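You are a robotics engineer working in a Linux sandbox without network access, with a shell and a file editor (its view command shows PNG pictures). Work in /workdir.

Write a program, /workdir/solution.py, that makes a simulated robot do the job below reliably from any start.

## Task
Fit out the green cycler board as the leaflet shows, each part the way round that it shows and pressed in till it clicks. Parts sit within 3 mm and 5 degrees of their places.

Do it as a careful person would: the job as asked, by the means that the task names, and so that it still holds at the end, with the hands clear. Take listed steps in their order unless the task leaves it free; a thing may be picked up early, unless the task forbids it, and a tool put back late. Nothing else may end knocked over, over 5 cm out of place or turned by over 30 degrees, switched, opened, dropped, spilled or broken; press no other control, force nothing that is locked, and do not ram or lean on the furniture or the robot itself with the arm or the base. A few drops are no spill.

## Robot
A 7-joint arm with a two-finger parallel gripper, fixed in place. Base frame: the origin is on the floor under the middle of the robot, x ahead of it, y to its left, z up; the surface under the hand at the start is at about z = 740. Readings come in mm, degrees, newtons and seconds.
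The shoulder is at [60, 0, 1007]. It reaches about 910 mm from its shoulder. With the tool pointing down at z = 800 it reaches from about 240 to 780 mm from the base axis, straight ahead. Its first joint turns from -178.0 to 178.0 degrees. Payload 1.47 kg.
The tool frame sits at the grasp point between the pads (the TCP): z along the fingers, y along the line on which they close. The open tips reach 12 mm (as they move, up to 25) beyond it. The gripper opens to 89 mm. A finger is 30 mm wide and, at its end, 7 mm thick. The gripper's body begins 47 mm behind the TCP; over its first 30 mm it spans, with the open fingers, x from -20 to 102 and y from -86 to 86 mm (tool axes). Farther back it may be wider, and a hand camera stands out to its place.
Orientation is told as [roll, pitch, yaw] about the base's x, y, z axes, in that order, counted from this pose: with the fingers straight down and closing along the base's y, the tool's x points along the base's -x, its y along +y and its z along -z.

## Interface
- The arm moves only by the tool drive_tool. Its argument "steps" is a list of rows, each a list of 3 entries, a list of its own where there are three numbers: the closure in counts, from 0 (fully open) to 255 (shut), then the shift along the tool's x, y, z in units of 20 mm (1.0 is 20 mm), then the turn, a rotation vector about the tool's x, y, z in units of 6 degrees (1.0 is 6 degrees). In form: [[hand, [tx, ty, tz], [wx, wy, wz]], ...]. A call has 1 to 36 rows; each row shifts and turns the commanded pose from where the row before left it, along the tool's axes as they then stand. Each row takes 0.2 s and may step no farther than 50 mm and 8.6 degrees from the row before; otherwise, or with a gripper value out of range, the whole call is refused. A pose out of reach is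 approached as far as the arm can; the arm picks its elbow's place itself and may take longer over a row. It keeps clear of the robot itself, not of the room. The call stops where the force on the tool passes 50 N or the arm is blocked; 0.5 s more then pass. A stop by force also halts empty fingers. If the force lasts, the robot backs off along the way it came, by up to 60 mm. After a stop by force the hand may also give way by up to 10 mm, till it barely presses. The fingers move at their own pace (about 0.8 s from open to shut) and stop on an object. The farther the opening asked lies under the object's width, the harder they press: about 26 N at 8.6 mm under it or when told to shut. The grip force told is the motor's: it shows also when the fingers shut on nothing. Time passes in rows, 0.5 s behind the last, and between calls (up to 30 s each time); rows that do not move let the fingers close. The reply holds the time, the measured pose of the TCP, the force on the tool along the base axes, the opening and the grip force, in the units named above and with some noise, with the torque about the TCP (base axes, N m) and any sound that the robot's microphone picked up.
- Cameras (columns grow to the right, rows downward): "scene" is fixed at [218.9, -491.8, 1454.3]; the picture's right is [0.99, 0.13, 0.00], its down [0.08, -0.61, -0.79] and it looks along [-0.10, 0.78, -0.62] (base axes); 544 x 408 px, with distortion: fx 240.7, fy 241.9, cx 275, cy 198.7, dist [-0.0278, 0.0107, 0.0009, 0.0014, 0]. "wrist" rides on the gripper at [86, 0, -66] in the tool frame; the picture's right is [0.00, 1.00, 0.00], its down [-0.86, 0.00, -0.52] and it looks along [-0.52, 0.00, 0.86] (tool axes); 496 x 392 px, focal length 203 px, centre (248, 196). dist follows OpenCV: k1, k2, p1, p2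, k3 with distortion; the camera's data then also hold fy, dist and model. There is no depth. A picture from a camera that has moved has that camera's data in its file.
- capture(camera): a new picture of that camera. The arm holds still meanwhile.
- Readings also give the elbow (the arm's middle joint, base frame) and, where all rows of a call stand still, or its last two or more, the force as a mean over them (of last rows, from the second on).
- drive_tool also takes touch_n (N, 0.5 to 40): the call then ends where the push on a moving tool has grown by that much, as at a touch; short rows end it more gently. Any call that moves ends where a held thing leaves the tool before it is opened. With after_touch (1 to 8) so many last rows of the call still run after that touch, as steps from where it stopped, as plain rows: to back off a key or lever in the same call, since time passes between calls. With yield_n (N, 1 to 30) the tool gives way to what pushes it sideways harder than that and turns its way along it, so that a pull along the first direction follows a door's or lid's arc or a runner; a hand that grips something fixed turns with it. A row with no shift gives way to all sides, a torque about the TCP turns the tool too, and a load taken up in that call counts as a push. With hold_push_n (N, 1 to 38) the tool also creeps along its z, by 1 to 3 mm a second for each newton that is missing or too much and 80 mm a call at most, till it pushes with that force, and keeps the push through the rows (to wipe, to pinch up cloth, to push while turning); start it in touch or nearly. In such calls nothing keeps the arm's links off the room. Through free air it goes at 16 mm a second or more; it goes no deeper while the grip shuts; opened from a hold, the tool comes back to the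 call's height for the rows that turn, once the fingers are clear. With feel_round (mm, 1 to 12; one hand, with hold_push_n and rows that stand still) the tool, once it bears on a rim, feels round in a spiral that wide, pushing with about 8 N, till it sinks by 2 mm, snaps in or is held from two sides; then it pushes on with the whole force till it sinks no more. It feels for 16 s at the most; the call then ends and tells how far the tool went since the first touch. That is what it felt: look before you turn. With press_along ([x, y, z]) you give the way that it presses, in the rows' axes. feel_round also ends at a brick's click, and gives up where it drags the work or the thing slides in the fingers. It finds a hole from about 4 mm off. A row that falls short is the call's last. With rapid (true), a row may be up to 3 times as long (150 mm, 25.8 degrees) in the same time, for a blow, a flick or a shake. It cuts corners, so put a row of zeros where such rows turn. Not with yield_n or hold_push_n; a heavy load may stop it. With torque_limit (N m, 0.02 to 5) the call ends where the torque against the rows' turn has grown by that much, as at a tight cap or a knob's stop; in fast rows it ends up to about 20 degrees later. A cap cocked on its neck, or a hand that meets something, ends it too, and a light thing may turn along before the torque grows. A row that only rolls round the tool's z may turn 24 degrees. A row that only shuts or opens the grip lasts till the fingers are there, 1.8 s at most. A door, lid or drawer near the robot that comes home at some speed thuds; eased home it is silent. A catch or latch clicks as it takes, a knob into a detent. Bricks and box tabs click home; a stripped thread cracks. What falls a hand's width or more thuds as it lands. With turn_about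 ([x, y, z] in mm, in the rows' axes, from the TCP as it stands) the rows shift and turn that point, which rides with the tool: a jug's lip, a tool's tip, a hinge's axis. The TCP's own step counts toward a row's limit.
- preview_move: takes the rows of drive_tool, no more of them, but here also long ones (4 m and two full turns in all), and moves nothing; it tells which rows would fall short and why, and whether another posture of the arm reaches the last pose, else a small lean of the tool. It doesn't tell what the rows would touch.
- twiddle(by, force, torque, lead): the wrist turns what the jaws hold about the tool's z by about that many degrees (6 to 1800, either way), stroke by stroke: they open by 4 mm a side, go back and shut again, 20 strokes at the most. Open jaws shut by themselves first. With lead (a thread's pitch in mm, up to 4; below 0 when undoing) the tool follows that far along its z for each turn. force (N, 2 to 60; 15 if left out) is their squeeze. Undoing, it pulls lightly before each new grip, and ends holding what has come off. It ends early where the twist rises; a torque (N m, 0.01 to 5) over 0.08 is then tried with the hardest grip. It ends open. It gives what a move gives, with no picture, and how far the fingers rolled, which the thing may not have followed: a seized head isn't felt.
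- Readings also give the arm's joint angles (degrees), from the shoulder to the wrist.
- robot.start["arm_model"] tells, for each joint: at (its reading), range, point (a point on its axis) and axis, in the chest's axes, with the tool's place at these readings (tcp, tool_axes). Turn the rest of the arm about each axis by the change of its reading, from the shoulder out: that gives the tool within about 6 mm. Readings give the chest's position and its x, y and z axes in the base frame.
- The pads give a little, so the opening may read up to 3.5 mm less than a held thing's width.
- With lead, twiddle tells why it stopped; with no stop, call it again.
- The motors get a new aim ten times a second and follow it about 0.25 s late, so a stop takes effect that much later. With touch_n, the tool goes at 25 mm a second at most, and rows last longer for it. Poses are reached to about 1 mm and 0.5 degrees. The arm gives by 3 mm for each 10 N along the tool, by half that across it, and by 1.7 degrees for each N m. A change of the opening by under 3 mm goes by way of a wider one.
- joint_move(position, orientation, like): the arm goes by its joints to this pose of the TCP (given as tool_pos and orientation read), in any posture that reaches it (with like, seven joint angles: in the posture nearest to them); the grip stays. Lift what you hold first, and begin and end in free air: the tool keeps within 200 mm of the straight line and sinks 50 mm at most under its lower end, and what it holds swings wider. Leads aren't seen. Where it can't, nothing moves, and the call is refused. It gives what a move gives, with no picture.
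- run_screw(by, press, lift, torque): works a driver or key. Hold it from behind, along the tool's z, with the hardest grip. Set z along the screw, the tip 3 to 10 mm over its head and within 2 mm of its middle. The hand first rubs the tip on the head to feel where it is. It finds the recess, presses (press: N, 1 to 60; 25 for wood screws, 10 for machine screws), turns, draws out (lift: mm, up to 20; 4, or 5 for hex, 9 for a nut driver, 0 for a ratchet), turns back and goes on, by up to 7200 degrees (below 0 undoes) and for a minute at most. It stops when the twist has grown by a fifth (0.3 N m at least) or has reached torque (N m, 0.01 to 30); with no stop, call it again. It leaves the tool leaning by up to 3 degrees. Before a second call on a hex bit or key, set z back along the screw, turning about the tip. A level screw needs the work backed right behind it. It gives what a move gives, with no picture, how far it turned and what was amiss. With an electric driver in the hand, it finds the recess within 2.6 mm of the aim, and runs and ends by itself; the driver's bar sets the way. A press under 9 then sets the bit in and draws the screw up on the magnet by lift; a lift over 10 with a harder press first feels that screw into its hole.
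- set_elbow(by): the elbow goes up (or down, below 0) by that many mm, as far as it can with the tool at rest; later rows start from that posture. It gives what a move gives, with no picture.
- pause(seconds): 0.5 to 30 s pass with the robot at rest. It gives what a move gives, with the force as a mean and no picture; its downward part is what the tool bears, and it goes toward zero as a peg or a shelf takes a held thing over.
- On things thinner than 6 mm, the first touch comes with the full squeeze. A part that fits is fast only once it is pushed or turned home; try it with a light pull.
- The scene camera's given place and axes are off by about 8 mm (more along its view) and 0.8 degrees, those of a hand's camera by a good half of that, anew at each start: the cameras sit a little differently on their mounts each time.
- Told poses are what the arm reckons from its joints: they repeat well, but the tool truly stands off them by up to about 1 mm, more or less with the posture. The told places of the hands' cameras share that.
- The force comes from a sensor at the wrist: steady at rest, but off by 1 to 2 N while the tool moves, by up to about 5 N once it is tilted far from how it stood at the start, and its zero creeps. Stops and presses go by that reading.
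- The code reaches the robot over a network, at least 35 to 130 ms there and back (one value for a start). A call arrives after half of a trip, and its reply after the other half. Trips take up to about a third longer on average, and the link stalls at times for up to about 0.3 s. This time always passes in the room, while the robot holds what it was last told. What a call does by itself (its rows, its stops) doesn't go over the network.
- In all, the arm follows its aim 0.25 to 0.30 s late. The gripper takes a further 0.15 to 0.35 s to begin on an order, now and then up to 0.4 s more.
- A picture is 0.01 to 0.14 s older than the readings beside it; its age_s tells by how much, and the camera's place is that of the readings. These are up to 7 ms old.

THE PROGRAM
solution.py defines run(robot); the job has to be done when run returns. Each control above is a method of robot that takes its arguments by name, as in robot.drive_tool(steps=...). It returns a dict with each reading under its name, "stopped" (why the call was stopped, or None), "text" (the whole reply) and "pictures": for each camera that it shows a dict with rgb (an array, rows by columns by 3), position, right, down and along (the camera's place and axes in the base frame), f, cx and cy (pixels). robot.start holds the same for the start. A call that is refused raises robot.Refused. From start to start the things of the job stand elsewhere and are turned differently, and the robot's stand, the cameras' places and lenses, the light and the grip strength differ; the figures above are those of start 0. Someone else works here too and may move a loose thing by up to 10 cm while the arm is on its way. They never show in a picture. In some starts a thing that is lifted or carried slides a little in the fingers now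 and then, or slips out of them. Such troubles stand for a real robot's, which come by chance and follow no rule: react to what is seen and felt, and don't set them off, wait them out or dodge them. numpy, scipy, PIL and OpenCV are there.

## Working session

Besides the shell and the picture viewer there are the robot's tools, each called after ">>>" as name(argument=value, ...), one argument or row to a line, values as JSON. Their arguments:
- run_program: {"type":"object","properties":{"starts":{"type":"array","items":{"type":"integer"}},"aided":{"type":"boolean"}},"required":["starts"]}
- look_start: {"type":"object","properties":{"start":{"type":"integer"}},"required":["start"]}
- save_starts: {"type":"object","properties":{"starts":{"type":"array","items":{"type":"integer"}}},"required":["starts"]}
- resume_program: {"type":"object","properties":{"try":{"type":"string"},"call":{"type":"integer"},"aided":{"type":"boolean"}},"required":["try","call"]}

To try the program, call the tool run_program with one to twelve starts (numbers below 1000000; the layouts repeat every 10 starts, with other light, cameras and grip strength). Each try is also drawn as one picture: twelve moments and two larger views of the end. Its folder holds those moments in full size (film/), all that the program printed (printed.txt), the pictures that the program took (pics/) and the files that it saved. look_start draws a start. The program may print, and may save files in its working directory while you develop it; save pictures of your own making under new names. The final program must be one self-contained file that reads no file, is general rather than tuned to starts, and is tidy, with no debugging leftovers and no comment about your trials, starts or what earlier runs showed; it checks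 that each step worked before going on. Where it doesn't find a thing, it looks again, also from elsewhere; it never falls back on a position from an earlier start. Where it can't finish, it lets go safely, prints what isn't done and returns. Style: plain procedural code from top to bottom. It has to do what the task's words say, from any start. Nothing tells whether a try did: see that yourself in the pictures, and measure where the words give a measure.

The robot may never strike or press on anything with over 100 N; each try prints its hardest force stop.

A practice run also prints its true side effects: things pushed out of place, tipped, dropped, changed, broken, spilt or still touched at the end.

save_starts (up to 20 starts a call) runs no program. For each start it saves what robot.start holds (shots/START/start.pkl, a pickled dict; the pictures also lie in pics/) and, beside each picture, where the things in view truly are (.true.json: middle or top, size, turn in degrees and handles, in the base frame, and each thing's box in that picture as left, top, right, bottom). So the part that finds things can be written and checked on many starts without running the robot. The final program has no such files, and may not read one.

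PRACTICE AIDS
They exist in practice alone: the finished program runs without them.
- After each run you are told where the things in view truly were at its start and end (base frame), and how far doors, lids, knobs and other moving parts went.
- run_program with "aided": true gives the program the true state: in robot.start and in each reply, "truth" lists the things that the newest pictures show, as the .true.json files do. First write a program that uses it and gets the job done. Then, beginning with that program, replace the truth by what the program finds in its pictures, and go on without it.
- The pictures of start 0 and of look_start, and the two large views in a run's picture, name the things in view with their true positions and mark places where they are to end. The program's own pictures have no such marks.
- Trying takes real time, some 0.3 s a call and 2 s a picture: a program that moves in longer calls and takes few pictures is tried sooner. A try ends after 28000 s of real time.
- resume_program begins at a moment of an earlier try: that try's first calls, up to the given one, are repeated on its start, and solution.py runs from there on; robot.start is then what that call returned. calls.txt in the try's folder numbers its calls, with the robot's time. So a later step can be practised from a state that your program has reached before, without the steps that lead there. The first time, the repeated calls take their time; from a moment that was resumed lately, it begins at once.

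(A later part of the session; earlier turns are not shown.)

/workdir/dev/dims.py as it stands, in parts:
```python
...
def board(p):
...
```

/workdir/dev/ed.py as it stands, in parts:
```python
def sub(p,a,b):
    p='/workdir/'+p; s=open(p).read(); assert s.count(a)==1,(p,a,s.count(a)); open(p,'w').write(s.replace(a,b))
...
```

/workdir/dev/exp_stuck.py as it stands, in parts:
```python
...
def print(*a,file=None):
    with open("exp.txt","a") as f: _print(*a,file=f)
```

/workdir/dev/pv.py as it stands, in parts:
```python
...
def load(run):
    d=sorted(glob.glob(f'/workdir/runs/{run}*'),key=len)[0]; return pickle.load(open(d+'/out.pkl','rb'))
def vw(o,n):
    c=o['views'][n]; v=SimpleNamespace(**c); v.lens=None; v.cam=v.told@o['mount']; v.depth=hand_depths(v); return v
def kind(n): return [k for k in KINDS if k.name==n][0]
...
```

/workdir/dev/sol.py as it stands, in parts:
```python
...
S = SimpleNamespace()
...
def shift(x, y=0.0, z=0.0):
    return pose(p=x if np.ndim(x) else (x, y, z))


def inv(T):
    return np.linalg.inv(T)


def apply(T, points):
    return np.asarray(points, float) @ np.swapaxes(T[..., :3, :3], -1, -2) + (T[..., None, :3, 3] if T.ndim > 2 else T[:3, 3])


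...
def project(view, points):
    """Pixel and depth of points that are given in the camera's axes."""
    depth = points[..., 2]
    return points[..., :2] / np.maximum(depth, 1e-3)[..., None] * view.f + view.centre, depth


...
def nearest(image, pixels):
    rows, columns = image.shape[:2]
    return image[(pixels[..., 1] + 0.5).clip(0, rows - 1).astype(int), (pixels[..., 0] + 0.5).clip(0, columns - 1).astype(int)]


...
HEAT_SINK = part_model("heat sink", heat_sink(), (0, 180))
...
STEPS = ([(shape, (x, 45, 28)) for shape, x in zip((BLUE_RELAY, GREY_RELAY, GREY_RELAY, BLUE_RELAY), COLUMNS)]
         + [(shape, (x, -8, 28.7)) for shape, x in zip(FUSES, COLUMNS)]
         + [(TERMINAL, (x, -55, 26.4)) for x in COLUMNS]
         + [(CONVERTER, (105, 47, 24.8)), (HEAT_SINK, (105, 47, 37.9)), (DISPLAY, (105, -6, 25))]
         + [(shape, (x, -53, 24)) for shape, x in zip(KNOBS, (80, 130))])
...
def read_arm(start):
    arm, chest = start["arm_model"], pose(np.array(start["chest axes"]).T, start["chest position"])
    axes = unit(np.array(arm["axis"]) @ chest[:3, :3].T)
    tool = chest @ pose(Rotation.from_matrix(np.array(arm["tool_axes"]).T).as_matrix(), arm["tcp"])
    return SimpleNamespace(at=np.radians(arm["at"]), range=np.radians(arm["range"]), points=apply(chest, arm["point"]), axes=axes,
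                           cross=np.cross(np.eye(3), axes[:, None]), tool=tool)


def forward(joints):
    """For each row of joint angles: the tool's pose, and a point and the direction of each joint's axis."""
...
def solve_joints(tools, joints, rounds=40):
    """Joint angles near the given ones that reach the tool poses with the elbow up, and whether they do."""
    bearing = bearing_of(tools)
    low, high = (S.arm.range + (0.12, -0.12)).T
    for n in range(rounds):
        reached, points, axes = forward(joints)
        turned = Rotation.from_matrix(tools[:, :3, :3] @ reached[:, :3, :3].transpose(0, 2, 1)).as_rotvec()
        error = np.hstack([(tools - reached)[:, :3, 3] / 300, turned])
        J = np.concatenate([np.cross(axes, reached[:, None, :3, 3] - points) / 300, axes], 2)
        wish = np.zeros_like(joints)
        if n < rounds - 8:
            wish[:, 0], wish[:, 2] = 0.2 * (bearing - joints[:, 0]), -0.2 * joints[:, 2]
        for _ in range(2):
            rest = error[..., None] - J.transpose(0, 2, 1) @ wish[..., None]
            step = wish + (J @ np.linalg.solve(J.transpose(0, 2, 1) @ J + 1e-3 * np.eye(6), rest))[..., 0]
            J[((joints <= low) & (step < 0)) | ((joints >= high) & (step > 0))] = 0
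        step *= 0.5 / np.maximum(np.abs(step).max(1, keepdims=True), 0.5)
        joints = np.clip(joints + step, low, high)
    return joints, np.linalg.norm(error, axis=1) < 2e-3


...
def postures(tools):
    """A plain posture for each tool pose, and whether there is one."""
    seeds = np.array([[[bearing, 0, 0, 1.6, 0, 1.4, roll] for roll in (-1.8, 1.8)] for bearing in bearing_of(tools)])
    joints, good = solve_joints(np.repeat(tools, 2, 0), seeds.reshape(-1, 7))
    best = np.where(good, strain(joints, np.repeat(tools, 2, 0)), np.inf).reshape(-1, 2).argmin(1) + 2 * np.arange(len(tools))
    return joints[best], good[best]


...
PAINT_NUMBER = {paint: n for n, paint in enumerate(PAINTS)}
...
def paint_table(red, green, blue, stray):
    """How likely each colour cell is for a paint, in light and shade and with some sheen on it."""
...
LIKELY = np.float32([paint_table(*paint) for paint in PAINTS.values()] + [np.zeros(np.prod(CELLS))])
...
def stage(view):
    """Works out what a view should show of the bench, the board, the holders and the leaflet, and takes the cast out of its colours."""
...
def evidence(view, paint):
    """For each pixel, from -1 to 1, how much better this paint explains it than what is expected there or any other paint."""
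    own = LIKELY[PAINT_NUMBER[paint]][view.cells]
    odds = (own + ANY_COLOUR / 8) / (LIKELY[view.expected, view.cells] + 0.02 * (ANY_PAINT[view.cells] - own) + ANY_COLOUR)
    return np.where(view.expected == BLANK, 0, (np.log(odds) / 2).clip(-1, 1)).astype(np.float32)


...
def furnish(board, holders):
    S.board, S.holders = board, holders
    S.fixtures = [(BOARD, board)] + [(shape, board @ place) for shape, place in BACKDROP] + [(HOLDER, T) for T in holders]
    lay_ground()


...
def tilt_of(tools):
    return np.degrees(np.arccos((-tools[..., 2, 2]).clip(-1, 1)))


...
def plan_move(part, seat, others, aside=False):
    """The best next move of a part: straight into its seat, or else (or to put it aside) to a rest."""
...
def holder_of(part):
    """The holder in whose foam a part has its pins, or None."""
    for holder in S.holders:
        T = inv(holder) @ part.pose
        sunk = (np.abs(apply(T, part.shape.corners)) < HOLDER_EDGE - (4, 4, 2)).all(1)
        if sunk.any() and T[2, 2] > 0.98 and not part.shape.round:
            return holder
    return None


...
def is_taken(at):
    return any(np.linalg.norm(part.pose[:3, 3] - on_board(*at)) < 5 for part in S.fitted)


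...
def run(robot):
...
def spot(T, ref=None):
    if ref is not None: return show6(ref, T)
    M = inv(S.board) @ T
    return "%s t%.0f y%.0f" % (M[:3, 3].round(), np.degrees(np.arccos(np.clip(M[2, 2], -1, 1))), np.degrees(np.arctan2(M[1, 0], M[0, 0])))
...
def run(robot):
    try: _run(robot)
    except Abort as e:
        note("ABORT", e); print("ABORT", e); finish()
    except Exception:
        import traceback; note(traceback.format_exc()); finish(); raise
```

View /tmp/a.png

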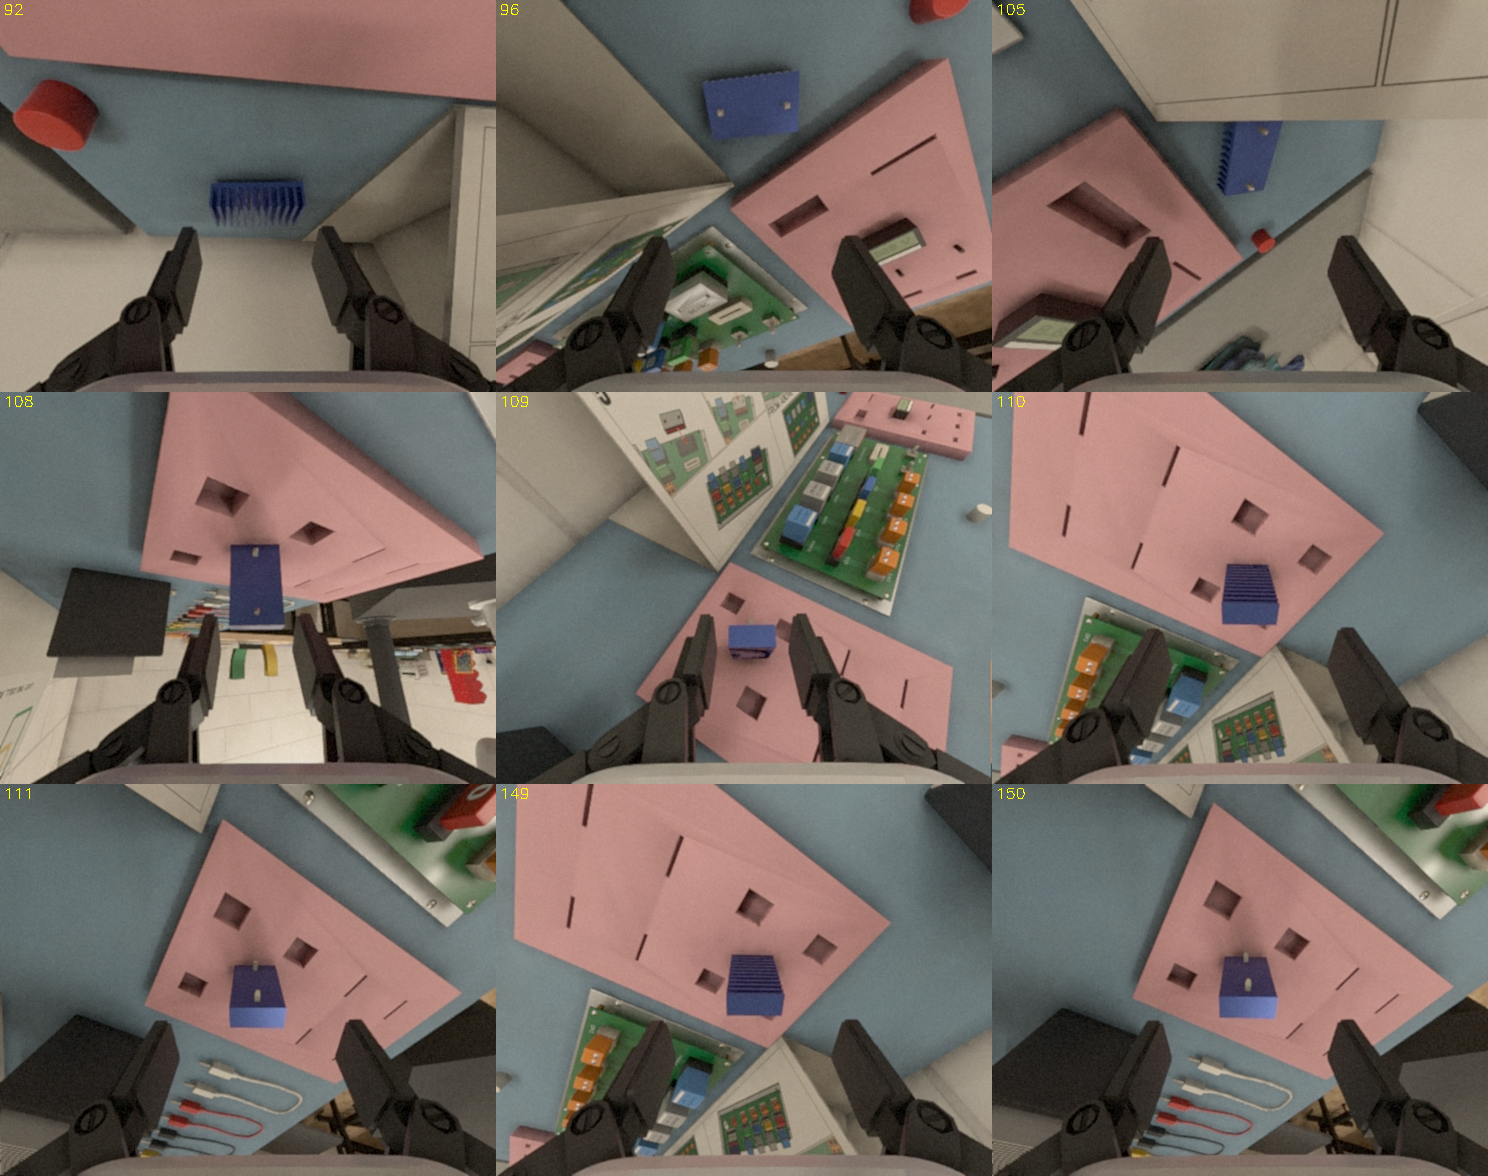

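```bash
cd /workdir; cat src/f_colours.py; cat src/g_find.py
```

```text
# ---------------------------------------------------------------- colours

# Each paint's colour in full light, and how far its hue strays.
PAINTS = {"bench": (92, 112, 124, 1), "foam": (195, 133, 133, 1), "board": (48, 88, 48, 1.5), "floor": (180, 140, 95, 1.5),
          "black": (52, 49, 46, 2), "white": (222, 212, 194, 1), "steel": (170, 164, 152, 2), "brass": (200, 160, 70, 2.5),
          "sky": (77, 119, 166, 1.2), "grey": (162, 157, 151, 1), "red": (186, 52, 43, 1.5), "yellow": (208, 162, 42, 1.5),
          "blue": (53, 83, 146, 1.5), "green": (74, 150, 74, 1.5), "orange": (200, 108, 42, 1.5), "navy": (40, 50, 92, 2),
          "screen": (140, 147, 112, 1)}
PAINT_NUMBER = {paint: n for n, paint in enumerate(PAINTS)}
BLANK = len(PAINTS)
CELLS, CELL_LOW, CELL_SIZE = (25, 110, 100), np.array([2.0, -1.5, -1.7]), np.array([0.15, 0.03, 0.03])


def colour_cells(rgb):
    """Colours as cells in a table of brightness and two hue ratios."""
    light = np.log(rgb + 8.0)
    measures = np.stack([light.mean(-1), light[..., 0] - light[..., 1], light[..., 2] - light[..., 1]], -1)
    return np.ravel_multi_index(tuple(np.moveaxis((measures - CELL_LOW) / CELL_SIZE, -1, 0).astype(int)), CELLS, mode="clip")


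def paint_table(red, green, blue, stray):
    """How likely each colour cell is for a paint, in light and shade and with some sheen on it."""
    rng = np.random.default_rng(0)
    light = np.where(rng.random((30000, 1)) < 0.5, rng.normal(0, 0.3, (30000, 1)), rng.uniform(-3.2, 0, (30000, 1)))
    sheen = np.exp(rng.normal(-4.8, 1.4, (30000, 1))) - 0.008
    own = ((np.array([red, green, blue]) + 8) / 263) ** 2.4
    lit = np.exp(light) * (own + sheen) * (own / own.max()) ** (0.15 * rng.random((30000, 1)) * (-light).clip(0))
    counts = np.bincount(colour_cells((263 * lit.clip(0, 1) ** (1 / 2.4) - 8).clip(0)), minlength=np.prod(CELLS)).reshape(CELLS) / 30000
    return sum(share * ndimage.gaussian_filter(counts, (0.6, wide * stray, wide * stray)) for share, wide in ((0.85, 0.9), (0.15, 2))).ravel()


LIKELY = np.float32([paint_table(*paint) for paint in PAINTS.values()] + [np.zeros(np.prod(CELLS))])
LIKELY[PAINT_NUMBER["navy"]] += paint_table(10, 16, 54, 2.5)
ANY_PAINT, ANY_COLOUR = LIKELY.sum(0), np.float32(2e-5)
LIKELY[PAINT_NUMBER["floor"]] = np.mean([LIKELY[PAINT_NUMBER[paint]] for paint in ("floor", "steel", "black", "bench")], 0)


def cast(origin, rays, piece):
    """How far along each ray a piece is met, in the piece's own frame; very far where it is missed."""
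    scale = 1 / np.where(np.abs(rays) < 1e-6, np.float32(1e-6), rays)
    middle, reach = np.float32(piece.mid - origin) * scale, np.float32(piece.half) * np.abs(scale)
    enter, leave = middle - reach, middle + reach
    if piece.kind == "round":
        a, start = (rays[..., :2] ** 2).sum(-1) + 1e-9, (origin - piece.mid)[..., :2]
        closest = -(rays[..., :2] * start).sum(-1) / a
        inside = closest ** 2 + (piece.half[0] ** 2 - (start ** 2).sum(-1)) / a
        enter[..., 0], leave[..., 0] = closest - np.sqrt(inside.clip(0)), np.where(inside > 0, closest + np.sqrt(inside.clip(0)), -1e6)
    enter = np.maximum(np.maximum(enter[..., 0], enter[..., 1]), enter[..., 2])
    leave = np.minimum(np.minimum(leave[..., 0], leave[..., 1]), leave[..., 2])
    return np.where((enter < leave) & (enter > 0), enter, np.float32(1e6))


def window(view, points, border):
    """The rows and columns of a picture that hold these points, which are given in the camera's axes."""
    pixel, depth = project(view, points)
    size = view.rgb.shape[1::-1]
    if depth.min() < 1:
        return (slice(0, None if depth.max() > 10 else 0),) * 2
    low, high = np.clip(pixel.min(0) - border, 0, size).astype(int), np.clip(pixel.max(0) + border + 1, 0, size).astype(int)
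    return slice(low[1], high[1]), slice(low[0], high[0])


def draw(view, things, painted):
    """Enters things in a view's pictures of depth and of the paint that is to be expected."""
    for shape, T in things:
        M = inv(view.cam) @ T
        for piece in shape.solids:
            part = window(view, apply(M, corners_of(piece.mid, piece.half)), 3)
            if view.rays[part].size:
                depth = cast(inv(M)[:3, 3], view.rays[part] @ np.float32(M[:3, :3]), piece)
                known = painted and piece.paint is not None
                depth = depth if known else cv2.erode(depth, np.ones((3, 3), np.uint8))
                front = depth < view.depth[part]
                view.depth[part][front], view.expected[part][front] = depth[front], PAINT_NUMBER[piece.paint] if known else BLANK


@functools.lru_cache(2)
def rays_of(rows, columns, f, cx, cy):
    return np.float32(np.dstack([*np.meshgrid(np.arange(columns) - cx, np.arange(rows) - cy), np.full((rows, columns), f)]) / f)


def stage(view):
    """Works out what a view should show of the bench, the board, the holders and the leaflet, and takes the cast out of its colours."""
    view.cam, view.rays = view.told @ S.mount, rays_of(*view.rgb.shape[:2], view.f, *view.centre)
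    to_board = inv(S.board) @ view.cam
    rays = view.rays @ to_board[:3, :3].T
    hand, bench = hand_depths(view), np.float32(to_board[2, 3] / np.maximum(-rays[..., 2], 1e-3))
    x, y = np.moveaxis(to_board[:2, 3] + rays[..., :2] * bench[..., None], -1, 0)
    within = (x > BENCH[0][0] - 300) & (x < BENCH[0][1]) & (y > BENCH[1][0]) & (y < BENCH[1][1])
    view.depth = np.minimum(hand, bench)
    view.expected = np.where(hand < bench, BLANK, np.where(within, PAINT_NUMBER["bench"], PAINT_NUMBER["floor"])).astype(np.uint8)
    draw(view, S.fixtures, True)
    smooth = cv2.GaussianBlur(view.rgb.astype(np.float32), (0, 0), 0.6)
    light, expected = np.log(smooth[::3, ::3] + 8), view.expected[::3, ::3]
    errors = np.vstack([np.log(np.add(PAINTS[paint][:3], 8)) - light[expected == PAINT_NUMBER[paint]] for paint in ("bench", "foam")])
    for stray in (0.15, 0.08, 0.05):
        fitting = errors[np.ptp(errors - S.tint, axis=1) < stray]
        S.tint = np.median(fitting, 0) if len(fitting) > 300 else S.tint
    colours = (smooth + 8) * np.float32(np.exp(S.tint)) - 8
    view.cells, view.light = np.int32(colour_cells(colours)), np.log(colours + 8).mean(2)
    return view


def cut(view, middle, reach, others):
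    """The piece of a staged view round a place (or all of it), with the other parts blanked out; None if it does not show that place."""
    part = (slice(0, None),) * 2 if middle is None else window(view, apply(inv(view.cam), corners_of(middle, np.full(3, reach))), 8)
    if min(view.rgb[part].shape[:2]) < 12:
        return None
    piece = SimpleNamespace(**vars(view))
    for name in ("rgb", "rays", "depth", "expected", "cells", "light"):
        setattr(piece, name, getattr(view, name)[part].copy())
    piece.centre, piece.slopes = view.centre - (part[1].start, part[0].start), slopes_of(piece.rgb)
    draw(piece, others, False)
    return piece


def evidence(view, paint):
    """For each pixel, from -1 to 1, how much better this paint explains it than what is expected there or any other paint."""
    own = LIKELY[PAINT_NUMBER[paint]][view.cells]
    odds = (own + ANY_COLOUR / 8) / (LIKELY[view.expected, view.cells] + 0.02 * (ANY_PAINT[view.cells] - own) + ANY_COLOUR)
    return np.where(view.expected == BLANK, 0, (np.log(odds) / 2).clip(-1, 1)).astype(np.float32)


# ---------------------------------------------------------------- finding things

CUBE_TURNS = np.array([pose(R) for R in Rotation.create_group("O").as_matrix()])
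RESTING = np.array([turn("z", yaw) @ T for T in CUBE_TURNS for yaw in range(0, 90, 10)])
ANY_TURNS = np.array([pose(R) for R in Rotation.random(400, 0).as_matrix()])


def brightness(paint):
    return np.log(np.add(PAINTS[paint][:3], 8)).mean()


def best_views(views, middle, count):
    """The few views that show a place from nearest and from the most different sides."""
    worth, ways = [], [unit(view.cam[:3, 3] - middle) for view in views]
    for view in views:
        pixel, depth = project(view, apply(inv(view.cam), corners_of(middle + 5 * UP, (8, 8, 3))))
        seen = in_picture(view, pixel, depth) & (nearest(view.depth, pixel) > depth - 8)
        worth.append(seen.mean() ** 2 / np.linalg.norm(view.cam[:3, 3] - middle) ** 1.5)
    chosen = []
    while len(chosen) < count and max(worth, default=0) > 1e-5:
        chosen.append(int(np.argmax(worth)))
        worth = [w * (n != chosen[-1]) * min(1, 0.4 + np.linalg.norm(way - ways[chosen[-1]])) for n, (w, way) in enumerate(zip(worth, ways))]
    return [views[n] for n in chosen]


def views_round(views, shape, middle, reach, others):
    """The pieces of these views round a place, each with its evidence for the paint of every piece of a part."""
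    pieces = [piece for piece in (cut(view, middle, reach, others) for view in views) if piece is not None]
    for piece in pieces:
        found = {paint: evidence(piece, paint) for paint in {b.paint for b in shape.pieces} - set(PRINTS)}
        plain = found[shape.paint].clip(0)
        piece.evidence = np.dstack([plain if b.paint in PRINTS else np.maximum(found[b.paint], plain / 2) if is_mark(b) else found[b.paint]
                                    for b in shape.pieces])
    return pieces


def colour_fit(views, shape, Ts, fine):
    """For each pose: the area of the part's skin that the colours and marks bear out, less the area that they speak against,
    and the area that should show."""
    skin = np.float32(shape.skins[fine])
    piece, borne, shown = skin[:, 8].astype(int), np.zeros(len(Ts)), np.zeros(len(Ts))
    pins = np.array([n > 0 and not is_mark(b) for n, b in enumerate(shape.pieces)])[piece]
    for view in views:
        M = inv(view.cam) @ Ts
        eye = np.float32(inv(M)[:, :3, 3])
        facing = (eye @ skin[:, 3:6].T - (skin[:, :3] * skin[:, 3:6]).sum(1)) / np.linalg.norm(eye, axis=1)[:, None]
        facing[:, pins] *= ~blocked(2 * skin[None, pins, :3] - eye[:, None], eye[:, None], shape.inner[0][:1], shape.inner[1][:1])
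        pixel, depth = project(view, apply(np.float32(M), skin[:, :3]))
        rows, columns = view.depth.shape
        row, column = (pixel[..., 1] + 0.5).clip(0, rows - 1).astype(int), (pixel[..., 0] + 0.5).clip(0, columns - 1).astype(int)
        area = facing.clip(0) * skin[:, 6] * in_picture(view, pixel, depth, 0) * (view.depth[row, column] > depth - 3)
        borne += (area * view.evidence[row, column, piece]).sum(1)
        shown += (area * (view.expected[row, column] != BLANK)).sum(1)
        for paint, mark, plain in shape.marks if fine else ():
            due = PRINTS[paint] if paint in PRINTS else 0.4 * (brightness(paint) - brightness(shape.paint))
            if abs(due) > 0.08:
                on, off = ((area[:, k] * view.light[row[:, k], column[:, k]]).sum(1) / (area[:, k].sum(1) + 1e-6) for k in (mark, plain))
                borne += 3 * area[:, mark].sum(1) * (((on - off) / due).clip(-0.3, 1) - 0.4)
    return borne, shown


def unsupported(shape, Ts):
    """By how much a part at each pose would float in the air, or reach into the bench and what stands on it."""
    floats = -depths_in(S.ground_high, Ts, shape.rim)
    sinks = np.maximum(depths_in(S.ground_low, Ts, shape.rim[shape.rim[:, 2] >= 0]), S.board[2, 3] - apply(Ts, shape.corners)[..., 2].min(1))
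    return (floats - 1.5).clip(0, 10) + (sinks - 1.5).clip(0)


def merit(views, shape, Ts, fine):
    """How well each pose agrees with the views, for a part that rests on something unless the views show it in the hand."""
    total = colour_fit(views, shape, Ts, fine)[0]
    if not S.held:
        total -= 1.0 * len(views) * np.prod(shape.body.half) ** (1 / 3) * unsupported(shape, Ts)
    if fine:
        found, count = edge_support(views, shape, Ts)
        total += 8 * (found - 0.35 * count)
    return total


def climb(views, shape, Ts, sizes, free=np.eye(6)):
    """Tries random steps of these sizes (mm) from each pose, and keeps the best. free's rows are the shifts and turns that may be made."""
    rng = np.random.default_rng(1)
    for size in sizes:
        steps = rng.normal(size=(len(Ts), 12, len(free))) @ free * size * np.repeat([1, 1.2 / shape.body.half.max()], 3)
        steps[:, 0], steps[:, 1:5, 3:], steps[:, 5:9, :3] = 0, 0, 0
        middles = nudged(np.eye(4), np.repeat(np.hstack([Ts[:, :3] @ np.r_[shape.body.mid, 1], 0 * Ts[:, 0, :3]]), 12, 0))
        tried = nudged(middles, steps.reshape(-1, 6)) @ inv(middles) @ np.repeat(Ts, 12, 0)
        Ts = tried[merit(views, shape, tried, False).reshape(-1, 12).argmax(1) + 12 * np.arange(len(Ts))]
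    return Ts


def set_down(shape, Ts):
    """These poses raised or lowered until the part rests on something."""
    Ts = Ts.copy()
    Ts[:, 2, 3] += depths_in(S.ground_low, Ts, shape.rim)
    return Ts


def best_of(views, shape, Ts, count, fine):
    """The best few of these poses that differ from each other."""
    kept = np.zeros((0, 4, 4))
    for T in Ts[np.argsort(-merit(views, shape, Ts, fine))]:
        if len(kept) < count and not same_pose(shape, kept, T, 2, 12).any():
            kept = np.concatenate([kept, T[None]])
    return kept


def same_pose(shape, Ts, T, mm, degrees):
    if shape.round:
        apart = np.degrees(np.arccos((Ts[..., :3, 2] @ T[:3, 2]).clip(-1, 1)))
    else:
        apart = np.min([angle_between(Ts, T @ turn("z", a)) for a in shape.fits], 0)
    return (apart < degrees) & (np.linalg.norm((Ts - T)[..., :3, :] @ np.r_[shape.body.mid, 1], axis=-1) < mm)


def turned_over(shape, Ts):
    """These poses with the part's body left where it is, but its faces swapped in all ways that keep roughly its outline."""
    middle, half = shift(shape.body.mid), shape.body.half
    swaps = CUBE_TURNS[np.abs(np.log(np.abs(CUBE_TURNS[:, :3, :3]) @ half / half)).max(1) < 0.4]
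    return (Ts[:, None] @ middle @ swaps @ inv(middle)).reshape(-1, 4, 4)


def judge(views, shape, Ts):
    """The best of these poses, with how well colours and edges bear it out (up to about 1), and its lead over the next."""
    Ts = best_of(views, shape, Ts, 2, True)
    merits, (borne, shown), (found, count) = merit(views, shape, Ts, True), colour_fit(views, shape, Ts, True), edge_support(views, shape, Ts)
    least = 2 * np.prod(shape.body.half) ** (2 / 3) * max(len(views), 2) / 2
    colour, edges = borne[0] / max(shown[0], least), found[0] / max(count[0], 30)
    return SimpleNamespace(shape=shape, pose=Ts[0], colour=colour, edges=edges, sure=edges + min(colour, 0.6) / 2,
                           lead=(merits[0] - merits[-1]) / max(shown[0], least) if len(Ts) > 1 else 1.0)


def locate(views, shape, middle, others, seeds=()):
    """The pose of a part that lies about here, whichever way up."""
    views = views_round(views, shape, middle, shape.body.half.max() + 20, others)
    level, leaning = (shift(middle) @ turns @ shift(-shape.body.mid) for turns in (RESTING, ANY_TURNS))
    level = climb(views, shape, best_of(views, shape, set_down(shape, level), 16, False), [3, 2, 2, 1, 1], np.eye(6)[[0, 1, 5]])
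    leaning = climb(views, shape, best_of(views, shape, np.concatenate([leaning, set_down(shape, leaning)]), 16, False), [3, 3, 2, 2])
    Ts = np.concatenate([best_of(views, shape, level, 5, False), climb(views, shape, best_of(views, shape, leaning, 6, False), [2, 1.5, 1, 1])])
    Ts = np.array([*Ts, *refine(views, shape, Ts, [5, 4, 3, 3, 2, 2]), *seeds])
    for _ in range(2):
        Ts = best_of(views, shape, Ts, 3, True)
        Ts = best_of(views, shape, turned_over(shape, Ts), 10, True)
        Ts = np.concatenate([Ts, set_down(shape, Ts[:4]), climb(views, shape, Ts[:6], [1.5, 1, 0.7])])
        Ts = refine(views, shape, Ts, [4, 3, 3, 2, 2, 2])
    return judge(views, shape, Ts)


def grid_of(bounds, cell, heights):
    """Points in the base frame, by height, y and x of the board's frame."""
    z, y, x = np.meshgrid(heights, np.arange(*bounds[1], cell), np.arange(*bounds[0], cell), indexing="ij")
    return np.float32(apply(S.board, np.stack([x, y, z], -1)))


def spots(views, shapes, bounds, others):
    """For each kind of part: the places where the views agree on its colours, best first."""
    points = grid_of(bounds, 4, np.arange(3, 56, 4))
    total, count = np.zeros((len(shapes),) + points.shape[:-1], np.float32), np.zeros(points.shape[:-1], np.float32)
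    for view in views:
        view = cut(view, None, None, others)
        pixel, depth = project(view, apply(np.float32(inv(view.cam)), points))
        seen = in_picture(view, pixel, depth) & (depth < 600)
        seen[seen] = (nearest(view.depth, pixel[seen]) > depth[seen]) & (nearest(view.expected, pixel[seen]) != BLANK)
        count += seen
        for k, shape in enumerate(shapes):
            found = np.max([evidence(view, b.paint) * (1 if b.paint == shape.paint or b.paint == "screen" else 0.3)
                            for b in shape.pieces if b.paint not in PRINTS], 0)
            total[k][seen] += nearest(found, pixel[seen])
    for k, shape in enumerate(shapes):
        size = np.prod(shape.body.half) ** (1 / 3) / 4
        agreed = np.where(count > 1, total[k] / (count + 1), 0).clip(0) ** 2
        agreed = (ndimage.gaussian_filter(agreed, 0.55 * size, mode="constant") * np.linspace(1.1, 0.7, len(points))[:, None, None]
                  - 1.5 * ndimage.gaussian_filter(agreed.mean(0), 2.2 * size))
        peaks = np.argwhere((agreed == ndimage.maximum_filter(agreed, int(4 * size) | 1)) & (agreed > 0.03))
        yield sorted(((agreed[tuple(p)], points[tuple(p)].astype(float)) for p in peaks), key=lambda spot: -spot[0])


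def find_holders(views):
    """The foam holders' poses."""
    points = grid_of(BENCH, 2, [17])[0]
    total, count = np.zeros(points.shape[:2]), np.zeros(points.shape[:2])
    for view in views:
        found, seen = from_above(view, points, evidence(view, "foam"))
        total, count = total + found * seen, count + seen
    foam, holders = np.float32(total / (count + 1)), []
    x, y = np.meshgrid(*[np.arange(-160, 161, 2.0)] * 2)
    scores = []
    for yaw in range(0, 180, 3):
        u, v = np.abs(apply(turn("z", -yaw), np.dstack([x, y, 0 * x]))).transpose(2, 0, 1)[:2]
        pattern = np.float32((u < 80) & (v < 120)) * 2 - ((u < 90) & (v < 130))
        scores.append(cv2.filter2D(foam, -1, np.float32(pattern / np.abs(pattern).sum()), borderType=cv2.BORDER_CONSTANT))
    scores = np.array(scores)
    while scores.max() > 0.3:
        n, row, column = np.unravel_index(scores.argmax(), scores.shape)
        T = shift(points[row, column] - 17 * UP) @ pose(S.board[:3, :3]) @ turn("z", 3 * n)
        near = [cut(view, None, None, []) for view in views if np.linalg.norm((view.cam - T)[:2, 3]) < 330]
        holders.append(refine(near, HOLDER, T[None], [6, 6, 4, 3, 2, 2], (T, np.diag([0, 0, 1e4, 1e8, 1e8, 0])))[0])
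        scores[:, np.linalg.norm(points - points[row, column], axis=2) < 170] = 0
    return holders


def middle_of(part):
    return apply(part.pose, part.shape.body.mid)


def placed(parts, but=None):
    return [(part.shape, part.pose) for part in parts if part is not but]


def overlaps(part, others):
    """Whether a part's middle lies in one of these others, or theirs in it."""
    def inside(a, b):
        return (np.abs(apply(inv(b.pose), middle_of(a)) - b.shape.body.mid) < b.shape.body.half + 0.5 * a.shape.body.half.min()).all()

    return any(inside(part, other) or inside(other, part) for other in others)


def missing():
    """The kinds of part that have not all been found, with how many each lacks."""
    lacking = [(shape, sum(kind is shape for kind, _ in STEPS) - sum(part.shape is shape for part in S.loose + S.fitted)) for shape in KINDS]
    return [(shape, count) for shape, count in lacking if count > 0]


def take_stock(views, bounds, least):
    """Looks in these views for the parts that are missing, and enters those that are sure enough."""
    lacking, found, known = missing(), [], placed(S.loose + S.fitted)
    for (shape, count), places in zip(lacking, spots(views, [shape for shape, _ in lacking], bounds, known)):
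        for _, middle in places[:count + 7]:
            good = [part for part in found if part.sure > 0.85]
            taken = [middle_of(part) for part in good] + [spot for kind, spot in S.mistakes if kind is shape]
            if sum(part.shape is shape for part in good) < count and all(np.linalg.norm((middle - spot)[:2]) > 14 for spot in taken):
                near = best_views(views, middle, 5)
                if near:
                    found.append(locate(near, shape, middle, known + placed(good)))
                    found[-1].views, found[-1].tries = near, 0
    for part in sorted(found, key=lambda part: -part.sure):
        likely = part.sure > least and part.edges > 0.38 and middle_of(part)[2] < S.board[2, 3] + 80
        if likely and any(shape is part.shape for shape, _ in missing()) and not overlaps(part, S.loose + S.fitted):
            S.loose.append(part)


def map_clutter(views):
    """A height map of what else stands on the bench: the space through which the views do not see what is known to lie behind."""
    bounds = [(low, low + size) for low, size in zip(MAP_LOW, MAP_SIZE[::-1])]
    points = grid_of(bounds, 4, np.arange(3, 160, 5))
    hidden, count = np.zeros(points.shape[:-1], np.float32), np.zeros(points.shape[:-1], np.float32)
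    for view in views:
        view = cut(view, None, None, placed(S.loose + S.fitted))
        telling = np.isin(view.expected, [PAINT_NUMBER[paint] for paint in ("bench", "foam", "board")])
        due = LIKELY[view.expected, view.cells]
        strange = due < 0.1 * (ANY_PAINT[view.cells] - due) + ANY_COLOUR / 4
        for level, layer in enumerate(points):
            pixel, depth = project(view, apply(np.float32(inv(view.cam)), layer))
            seen = in_picture(view, pixel, depth) & (depth < 500)
            seen[seen] = nearest(telling, pixel[seen]) & (nearest(view.depth, pixel[seen]) > depth[seen])
            count[level] += seen
            hidden[level][seen] += nearest(strange, pixel[seen])
    filled = (hidden > 0.6 * count) & (count > 0)
    heights = np.float32(np.cumprod(ndimage.maximum_filter1d(filled, 3, 0), 0).sum(0) * 5.0 - 5).clip(0)
    heights = cv2.resize(heights, MAP_SIZE[::-1], interpolation=cv2.INTER_NEAREST)
    known = widened(height_map(placed(S.loose), S.heights), [6])[..., 0]
    heights[((known > 0) & (heights < known + 25)) | (cv2.erode(on_bench(), np.ones((21, 21), np.uint8)) == 0)] = 0
    return heights


def on_bench():
    x, y = np.meshgrid(np.arange(MAP_SIZE[1]) + MAP_LOW[0], np.arange(MAP_SIZE[0]) + MAP_LOW[1])
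    return np.uint8((x < BENCH[0][1]) & (y > BENCH[1][0]))


def find_rests(views):
    """Places on the bench and the holders that are level and plain, so that a part can be set down there."""
    level = (widened(np.maximum(S.heights, S.clutter), [24])[..., 0] + widened(-S.heights, [24])[..., 0] < 1) & (widened(1 - on_bench(), [45])[..., 0] == 0)
    rests = []
    for y in range(-140, 240, 12):
        for x in range(-360, 350, 12):
            cell = (y - MAP_LOW[1], x - MAP_LOW[0])
            if level[cell] and all(np.linalg.norm(on_board(x, y)[:2] - rest[:2]) > 35 for rest in rests):
                points = grid_of(((x - 20, x + 21), (y - 20, y + 21)), 1.5, [S.heights[cell]])[0]
                looks = [from_above(view, points, view.light) for view in best_views(views, on_board(x, y, S.heights[cell]), 2)]
                if looks and all(np.abs(light - cv2.blur(light, (9, 9))).max() < 0.14 for light, _ in looks):
                    rests.append(on_board(x, y, S.heights[cell]))
    return rests
```

```bash
cd /workdir; cat dev/off.py | head -40; cat > /tmp/m.py <<'EOF'
import sys; sys.path.insert(0,'/workdir/dev')
from pv import *
import sol
o=load('057_start76'); st=pickle.load(open('shots/6/start.pkl','rb'))
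vars(S).update(arm=read_arm(st), loose=[], fitted=[], clutter=o['clutter'], failures=[], mount=o['mount'], tint=np.zeros(3), held=None)
furnish(o['board'],o['holders'])
T=[T for n,s,T in o['fits'] if n==108][-1]
sk=HEAT_SINK.skins[1]
for n in (108,109,110,111,149,150):
    v=stage(vw(o,n)); M=inv(v.cam)@T; eye=inv(M)[:3,3]
    col=(v.rgb+8.0)*np.exp(S.tint)-8
    out=[]
    for f in np.unique(sk[:,7]):
        s=sk[(sk[:,7]==f)&(sk[:,8]==0)]
        if len(s)==0: continue
        fac=((eye-s[:,:3])*s[:,3:6]).sum(1).mean()/np.linalg.norm(eye)
        if fac>0.2:
            px,_=project(v,apply(M,s[:,:3])); c=np.median(nearest(col,px),0); e=nearest(evidence(v,'navy'),px).mean()
            out.append("%s %s e%.2f"%(s[0,3:6].round().astype(int),c.round().astype(int),e))
    print(n,out)
EOF
OMP_NUM_THREADS=1 python /tmp/m.py
```

```text
import sys,pickle,time; sys.path.insert(0,'/workdir/dev')
from sol import *
import sol
np.set_printoptions(precision=2,suppress=True,linewidth=170)
def save(n,im): cv2.imwrite(f'/tmp/{n}.png',np.ascontiguousarray(im[:,:,::-1]))
def grid(ims,nc):
    ims=list(ims)
    while len(ims)%nc: ims.append(ims[0]*0)
    return np.vstack([np.hstack(ims[i:i+nc]) for i in range(0,len(ims),nc)])
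def gam(im,g=.7): return (255*(im/255.)**g).astype('u1')
def tool_of(st): return pose(Rotation.from_euler('xyz',st['orientation'],degrees=True).as_matrix()@np.diag([-1.,1,-1]),st['tool_pos'])
def mkview(c,he=np.eye(4),bias=None):
    w=c['pictures']['wrist']; st=c.get('state',c)
    v=SimpleNamespace(rgb=w['rgb'],f=w['f'],centre=np.array([w['cx'],w['cy']])-.5,told=camera_pose(w),tool=tool_of(st),opening=st['opening'],tag=c.get('tag'),truth=c.get('truth'))
    v.tool=v.tool.copy(); v.tool[:3,3]=v.told[:3,3]-v.tool[:3,:3]@CAMERA_IN_TOOL
    v.lens=None; v.cam=v.told@he; v.slopes=slopes_of(v.rgb); v.depth=hand_depths(v); return v
def zoomv(v,P,half=26,n=260,items=(),screens=()):
    t=v.cam[:3,3]; a=unit(P-t); r=unit(np.cross(a,[1e-3,0,1.])); d=np.cross(a,r); dist=np.linalg.norm(P-t)
    g=(np.arange(n)+.5-n/2)/n*2*half; X,Y=np.meshgrid(g,g)
    uv,dd=project(v,apply(inv(v.cam),P+X[...,None]*r+Y[...,None]*d))
    im=gam(cv2.remap(v.rgb,uv[...,0].astype('f4'),uv[...,1].astype('f4'),cv2.INTER_CUBIC))
    for sh,T in items:
        s=edges_seen(v,sh,T[None])[0]; Q=apply(T,sh.edges[s,:3])-t
        xy=np.c_[Q@r,Q@d]/(Q@a)[:,None]*dist/(2*half)*n+n/2-.5
        for p in xy: cv2.circle(im,tuple(int(k) for k in np.round(p*4)),4,(255,0,255),-1,cv2.LINE_AA,2)
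    return im
def mkscene(c):
    w=c['pictures']['scene']; return SimpleNamespace(rgb=w['rgb'],f=w['f'],centre=np.array([w['cx'],w['cy']])-.5,cam=camera_pose(w),lens=w.get('dist'),depth=np.full(w['rgb'].shape[:2],1e6,'f4'))
def bpose(u,v,yaw=0): return turn('z',-45)@shift(u,v,740)@turn('z',yaw)
def show6(A,B): return offset(A,B)*[1,1,1,57.3,57.3,57.3]
def calib(V,rough):
    r=[board_in_view(v,rough) for v in V]; ok=[i for i,x in enumerate(r) if x[1]>.25]
    b,m=calibrate([V[i] for i in ok],[r[i][0] for i in ok],740); return b,m,np.array([x[1] for x in r])
def setup(s,f=None,first=1):
    cal=pickle.load(open('/workdir/dev/cal.pkl','rb')); B,m=cal[s]; S.board=B; S.mount=m; S.tint=np.zeros(3); S.clutter=np.zeros(MAP_SIZE,np.float32)
    S.fixtures=[(BOARD,B),*[(sh,B@T) for sh,T in BACKDROP]]
    V=[stage(mkview(c,m)) for c in pickle.load(open(f or f'/workdir/runs/004_start{s}/out.pkl','rb'))[first:]]
    H=find_holders(V); S.fixtures+=[(HOLDER,T) for T in H]; S.fitted=[]; S.loose=[]; S.mistakes=[]; S.held=None; lay_ground()
    return [stage(v) for v in V]
TR=pickle.load(open('/workdir/dev/truth.pkl','rb'))
108 ['[ 0  0 -1] [39 40 79] e0.67']
109 ['[1 0 0] [ 61  74 137] e0.63']
110 ['[1 0 0] [43 52 97] e0.74', '[0 0 1] [34 29 57] e-0.04']
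111 ['[1 0 0] [ 87 100 179] e-0.43', '[ 0  0 -1] [43 36 69] e-0.16']
149 ['[1 0 0] [42 52 95] e0.76', '[0 0 1] [34 29 57] e-0.12']
150 ['[1 0 0] [ 83  98 179] e-0.41', '[ 0  0 -1] [47 38 71] e-0.21']
```

```bash
cd /workdir; for r in 035 036 048 057; do for d in runs/${r}_start*; do echo "$(basename $d) noplan $(grep -c 'no plan' $d/log.txt) noway $(grep -c 'no way' $d/log.txt) slips $(grep -c 'held thing left' $d/log.txt) lost $(grep -c ' lost ' $d/log.txt) maxcost $(grep ' plan ' $d/log.txt | grep -v 'no plan' | sed 's/.* plan [a-z ]*\([0-9.]*\) .*/\1/' | sort -n | tail -3 | tr '\n' ' ')"; done; done; grep -h "no plan" runs/03[56]_*/log.txt runs/048_*/log.txt | head; grep -h "plan blue fuse" runs/*_start[0-9]9/log.txt runs/*_start9/log.txt
```

```text
035_start52 noplan 0 noway 0 slips 0 lost 0 maxcost 11.4 11.4 11.9 
035_start55 noplan 0 noway 0 slips 0 lost 0 maxcost 11.8 12.0 15.8 
035_start56 noplan 0 noway 0 slips 0 lost 0 maxcost 8.5 8.8 14.2 
035_start57 noplan 0 noway 0 slips 0 lost 0 maxcost 4.1 8.6 10.9 
035_start58 noplan 0 noway 0 slips 0 lost 0 maxcost 12.4 12.6 12.8 
036_start60 noplan 0 noway 0 slips 1 lost 1 maxcost 11.9 13.3 13.4 
036_start63 noplan 0 noway 0 slips 0 lost 0 maxcost 11.0 15.2 16.5 
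036_start64 noplan 0 noway 0 slips 0 lost 1 maxcost 11.4 12.8 14.5 
036_start67 noplan 0 noway 0 slips 3 lost 4 maxcost 14.1 14.9 16.9 
036_start69 noplan 0 noway 0 slips 0 lost 0 maxcost 12.2 13.0 30.0 
048_start70 noplan 0 noway 0 slips 0 lost 1 maxcost 11.8 12.9 13.4 
048_start71 noplan 0 noway 0 slips 5 lost 5 maxcost 12.2 15.2 16.2 
048_start72 noplan 0 noway 0 slips 0 lost 0 maxcost 11.4 11.4 11.9 
048_start75 noplan 0 noway 0 slips 0 lost 0 maxcost 11.9 12.0 13.2 
048_start77 noplan 0 noway 0 slips 1 lost 2 maxcost 14.1 14.1 14.1 
057_start73 noplan 0 noway 0 slips 0 lost 0 maxcost 11.8 12.0 17.7 
057_start74 noplan 0 noway 0 slips 0 lost 0 maxcost 11.4 13.1 14.3 
057_start76 noplan 5 noway 1 slips 2 lost 7 maxcost 11.8 13.6 14.6 
057_start78 noplan 0 noway 0 slips 0 lost 1 maxcost 12.4 12.8 13.1 
057_start79 noplan 0 noway 1574 slips 0 lost 3 maxcost 22.2 23.7 23.7 
 515 #46 plan blue fuse 12.8 seat [-295. -164.    5.] t91 y60 tilt 61.0 30.0 [34. 39.] carry 2.0 press 5.4
 523 #46 plan blue fuse 13.0 seat [-295. -165.    5.] t90 y60 tilt 60.0 30.0 [34. 39.] carry 2.0 press 5.4
 518 #44 plan blue fuse 12.3 seat [-295. -164.    5.] t91 y60 tilt 61.0 30.0 [39. 39.] carry 2.0 press 5.4grep: runs/*_start9/log.txt: No such file or directory
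```

```bash
cd /workdir; cat > /tmp/m2.py <<'EOF'
import sys,glob; sys.path.insert(0,'/workdir/dev')
from pv import *
st=pickle.load(open('shots/9/start.pkl','rb')); S.arm=read_arm(st)
print(S.arm.points.round()); print(S.arm.tool[:3,3], np.degrees(S.arm.at))
j=np.radians([[59.9, 55.3, -19.4, 164.4, -56.9, -95.2, -23.4]])
T,P,A=forward(j); print(P[0].round(), np.linalg.norm(P[0,:,:2]-P[0,0,:2],axis=1).round()); print(apply(inv(T[0]),P[0]).round())
res=[]
for d in sorted(glob.glob('runs/03[56]_*')+glob.glob('runs/048*')+glob.glob('runs/057*')):
    o=pickle.load(open(d+'/out.pkl','rb')); tools=np.array([v['tool'] for v in o['views']])
    J,g=postures(tools); P=forward(J)[1]
    back=apply(tools,np.array([[0,0,-z] for z in (150,220,290)]))
    r=np.linalg.norm(back[...,:2]-S.arm.points[0,:2],axis=2).min(1)
    for n in np.argsort(r)[:3]: res.append((round(r[n]),d[5:],n,round(tilt_of(tools[n])),np.degrees(J[n]).round().astype(int).tolist(),back[n,-1,2].round()))
for x in sorted(res)[:22]: print(x)
EOF
OMP_NUM_THREADS=1 python /tmp/m2.py
```

```text
[[  60.    0. 1007.]
 [  60.    0. 1007.]
 [  18.  -58. 1291.]
 [  60.  -30. 1303.]
 [ 347.  173. 1313.]
 [ 347.  173. 1313.]
 [ 408.  218. 1216.]]
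[ 408.3  218.1 1066.3] [  54.27  -14.19  -19.44  114.52   -4.76   78.9  -143.68]
[[  60.    0. 1007.]
 [  60.    0. 1007.]
 [ 181.  208. 1174.]
 [ 210.  224. 1133.]
 [ 175.   54.  828.]
 [ 175.   54.  828.]
 [ 174.  176.  842.]] [  0.   0. 241. 270. 127. 127. 210.]
[[  76. -156. -353.]
 [  76. -156. -353.]
 [ 305.   15. -284.]
 [ 273.   47. -258.]
 [ -70.  -30. -247.]
 [ -70.  -30. -247.]
 [  -0.   -0. -150.]]
(138, '035_start55', np.int64(45), 60, [94, 46, 4, 168, 39, -88, 22], np.float64(930.0))
(156, '036_start69', np.int64(47), 60, [55, 47, -18, 168, -60, -88, -24], np.float64(931.0))
(157, '057_start79', np.int64(45), 61, [53, 48, -17, 167, -60, -88, -24], np.float64(928.0))
(190, '036_start67', np.int64(116), 31, [30, -13, 3, 165, 110, 8, 57], np.float64(1052.0))
(196, '048_start77', np.int64(120), 30, [30, -13, 4, 166, 104, 8, 62], np.float64(1055.0))
(222, '048_start71', np.int64(33), 61, [44, 8, 11, 160, -118, 55, 167], np.float64(929.0))
(232, '057_start73', np.int64(35), 52, [36, 23, -31, 159, -43, -59, -168], np.float64(1010.0))
(236, '048_start70', np.int64(93), 15, [15, -19, 0, 173, -2, 11, -117], np.float64(1090.0))
(239, '057_start73', np.int64(34), 50, [36, 25, -30, 158, -44, -58, -168], np.float64(1003.0))
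(244, '036_start64', np.int64(60), 41, [31, 7, -14, 163, -38, -33, -168], np.float64(1051.0))
(245, '048_start75', np.int64(66), 61, [4, 8, -9, 156, 120, 53, -163], np.float64(940.0))
(248, '036_start64', np.int64(59), 40, [36, 11, -19, 162, -36, -35, -168], np.float64(1037.0))
(248, '057_start78', np.int64(54), 53, [28, 21, -5, 158, -24, -52, 3], np.float64(1007.0))
(249, '035_start56', np.int64(36), 58, [90, 4, 16, 162, -87, 59, 159], np.float64(943.0))
(256, '057_start78', np.int64(53), 50, [28, 23, -5, 157, -23, -51, 2], np.float64(1000.0))
(260, '036_start63', np.int64(35), 42, [27, 0, 0, 147, 124, 14, 42], np.float64(1050.0))
(263, '036_start69', np.int64(43), 32, [64, -3, -13, 164, 17, -13, 168], np.float64(1081.0))
(265, '048_start77', np.int64(46), 32, [69, -3, -18, 163, 17, -12, 168], np.float64(1082.0))
(266, '036_start63', np.int64(38), 52, [18, 3, -3, 148, 127, 29, -150], np.float64(1011.0))
(266, '048_start70', np.int64(55), 32, [49, -3, 3, 163, 19, -11, 167], np.float64(1085.0))
(266, '057_start79', np.int64(41), 32, [67, -3, -16, 163, 17, -13, 168], np.float64(1081.0))
(267, '057_start74', np.int64(41), 31, [64, -3, -13, 163, 17, -12, 168], np.float64(1083.0))
```

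```bash
cd /workdir; cat > /tmp/e3.py <<'EOF'
import sys; sys.path.insert(0,'dev')
from ed import *
sub('src/e_arm.py','''    return joints, np.linalg.norm(error, axis=1) < 2e-3
''','''    from_column = np.linalg.norm(np.maximum(points[:, 5] - points[:, 0], (-np.inf, -np.inf, 0)), axis=1)
    return joints, (np.linalg.norm(error, axis=1) < 2e-3) & (from_column > 170)
''')
sub('src/e_arm.py','"""Joint angles near the given ones that reach the tool poses with the elbow up, and whether they do."""','"""Joint angles near the given ones that reach the tool poses with the elbow up, and whether they do, with the wrist clear of the robot\'s column."""')
sub('src/f_colours.py','''LIKELY[PAINT_NUMBER["navy"]] += paint_table(10, 16, 54, 2.5)
''','''# The heat sink's metal looks different where it mirrors shade, the lamps or the foam.
LIKELY[PAINT_NUMBER["navy"]] += sum(paint_table(*look) for look in ((10, 16, 54, 2.5), (84, 98, 176, 1), (48, 40, 76, 1.2)))
''')
sub('src/k_job.py','HOLDER_EDGE - (4, 4, 2)','HOLDER_EDGE - 4')
EOF
cp dev/sol.py /tmp/sol_old.py; python /tmp/e3.py; dev/build.sh; OMP_NUM_THREADS=1 python /tmp/m.py
cat > dev/replan.py <<'EOF'
# replan.py RUN view shape-name [view shape-name ...]: plan_move offline
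import sys; sys.path.insert(0,'/workdir/dev')
from pv import *
def scene(run,n):
    o=load(run); st=pickle.load(open('/workdir/shots/%d/start.pkl'%(int(run.split('start')[1])%10),'rb')); c=o['views'][n]
    mk=lambda L:[SimpleNamespace(shape=kind(a),pose=T,tries=0) for a,T in L]
    vars(S).update(arm=read_arm(st), loose=mk(c['loose']), fitted=mk(c['fitted']), clutter=o['clutter'], failures=[], mount=o['mount'], tint=np.zeros(3), held=None, rests=o['rests'], mistakes=[])
    S.grips=getattr(S,'grips',{}); furnish(o['board'],o['holders']); return o
def tell(p):
    seat=S.board@shift(next(at for k,at in STEPS if k is p.shape and not is_taken(at)))
    t=time.process_time(); plan=plan_move(p,seat,[q for q in S.loose if q is not p])
    if plan is None: print(p.shape.name,spot(p.pose),'NO PLAN %.1fs'%(time.process_time()-t)); return
    J=postures(plan.pick[None])[0]
    print(p.shape.name,spot(p.pose),'%.1f'%plan.cost,'seat' if plan.seated else 'rest','tilt',tilt_of(plan.pick).round(),tilt_of(plan.place).round(),np.round(plan.openings),np.degrees(J[0]).round(),spot(plan.place),'%.1fs'%(time.process_time()-t))
    return plan
if __name__=='__main__':
    for n,name in zip(sys.argv[2::2],sys.argv[3::2]):
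        scene(sys.argv[1],int(n))
        for p in S.loose:
            if name in p.shape.name: tell(p)
EOF
export OMP_NUM_THREADS=1; grep -h "#4[45] plan" runs/035_start55/log.txt; python dev/replan.py 057_start79 44 "blue fuse"; python dev/replan.py 035_start55 44 fuse;  python dev/replan.py 057_start76 97 sink 105 sink 108 sink
```

```text
108 ['[ 0  0 -1] [39 40 79] e0.83']
109 ['[1 0 0] [ 61  74 137] e0.91']
110 ['[1 0 0] [43 52 97] e0.80', '[0 0 1] [34 29 57] e0.53']
111 ['[1 0 0] [ 87 100 179] e0.84', '[ 0  0 -1] [43 36 69] e0.74']
149 ['[1 0 0] [42 52 95] e0.83', '[0 0 1] [34 29 57] e0.52']
150 ['[1 0 0] [ 83  98 179] e0.88', '[ 0  0 -1] [47 38 71] e0.70']
 656 #44 plan blue fuse 11.4 seat [-325. -162.    5.] t90 y-173 tilt 60.0 30.0 [39. 39.] carry 1.7 press 4.5
blue fuse [-295. -164.    5.] t91 y60 12.5 seat tilt 61.0 30.0 [39. 39.] [ 121.   19.  -68.  172.  125.   74. -168.] [-25. -30.  54.] t150 y-90 2.4s
blue fuse [-325. -162.    5.] t90 y-173 11.4 rest tilt 0.0 0.0 [39. 39.] [ 71.   4.  -0. 152.  -0.  24.  19.] [-228.  -32.   43.] t180 y-0 2.1s
yellow fuse [-75.  -8.  54.] t0 y-180 0.6 seat tilt 0.0 0.0 [19. 19.] [ 35.  17.  -0. 122.   0.  42.  79.] [-75.  -8.  57.] t180 y-0 1.7s
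heat sink [258. 146.  16.] t179 y146 NO PLAN 2.6s
heat sink [258. 146.  16.] t180 y-33 NO PLAN 1.6s
heat sink [-269.   32.   45.] t90 y57 4.0 seat tilt 60.0 30.0 [44. 44.] [ 67.  28.  11. 126. -77.  69. 151.] [110.  47.  70.] t150 y0 0.2s
```

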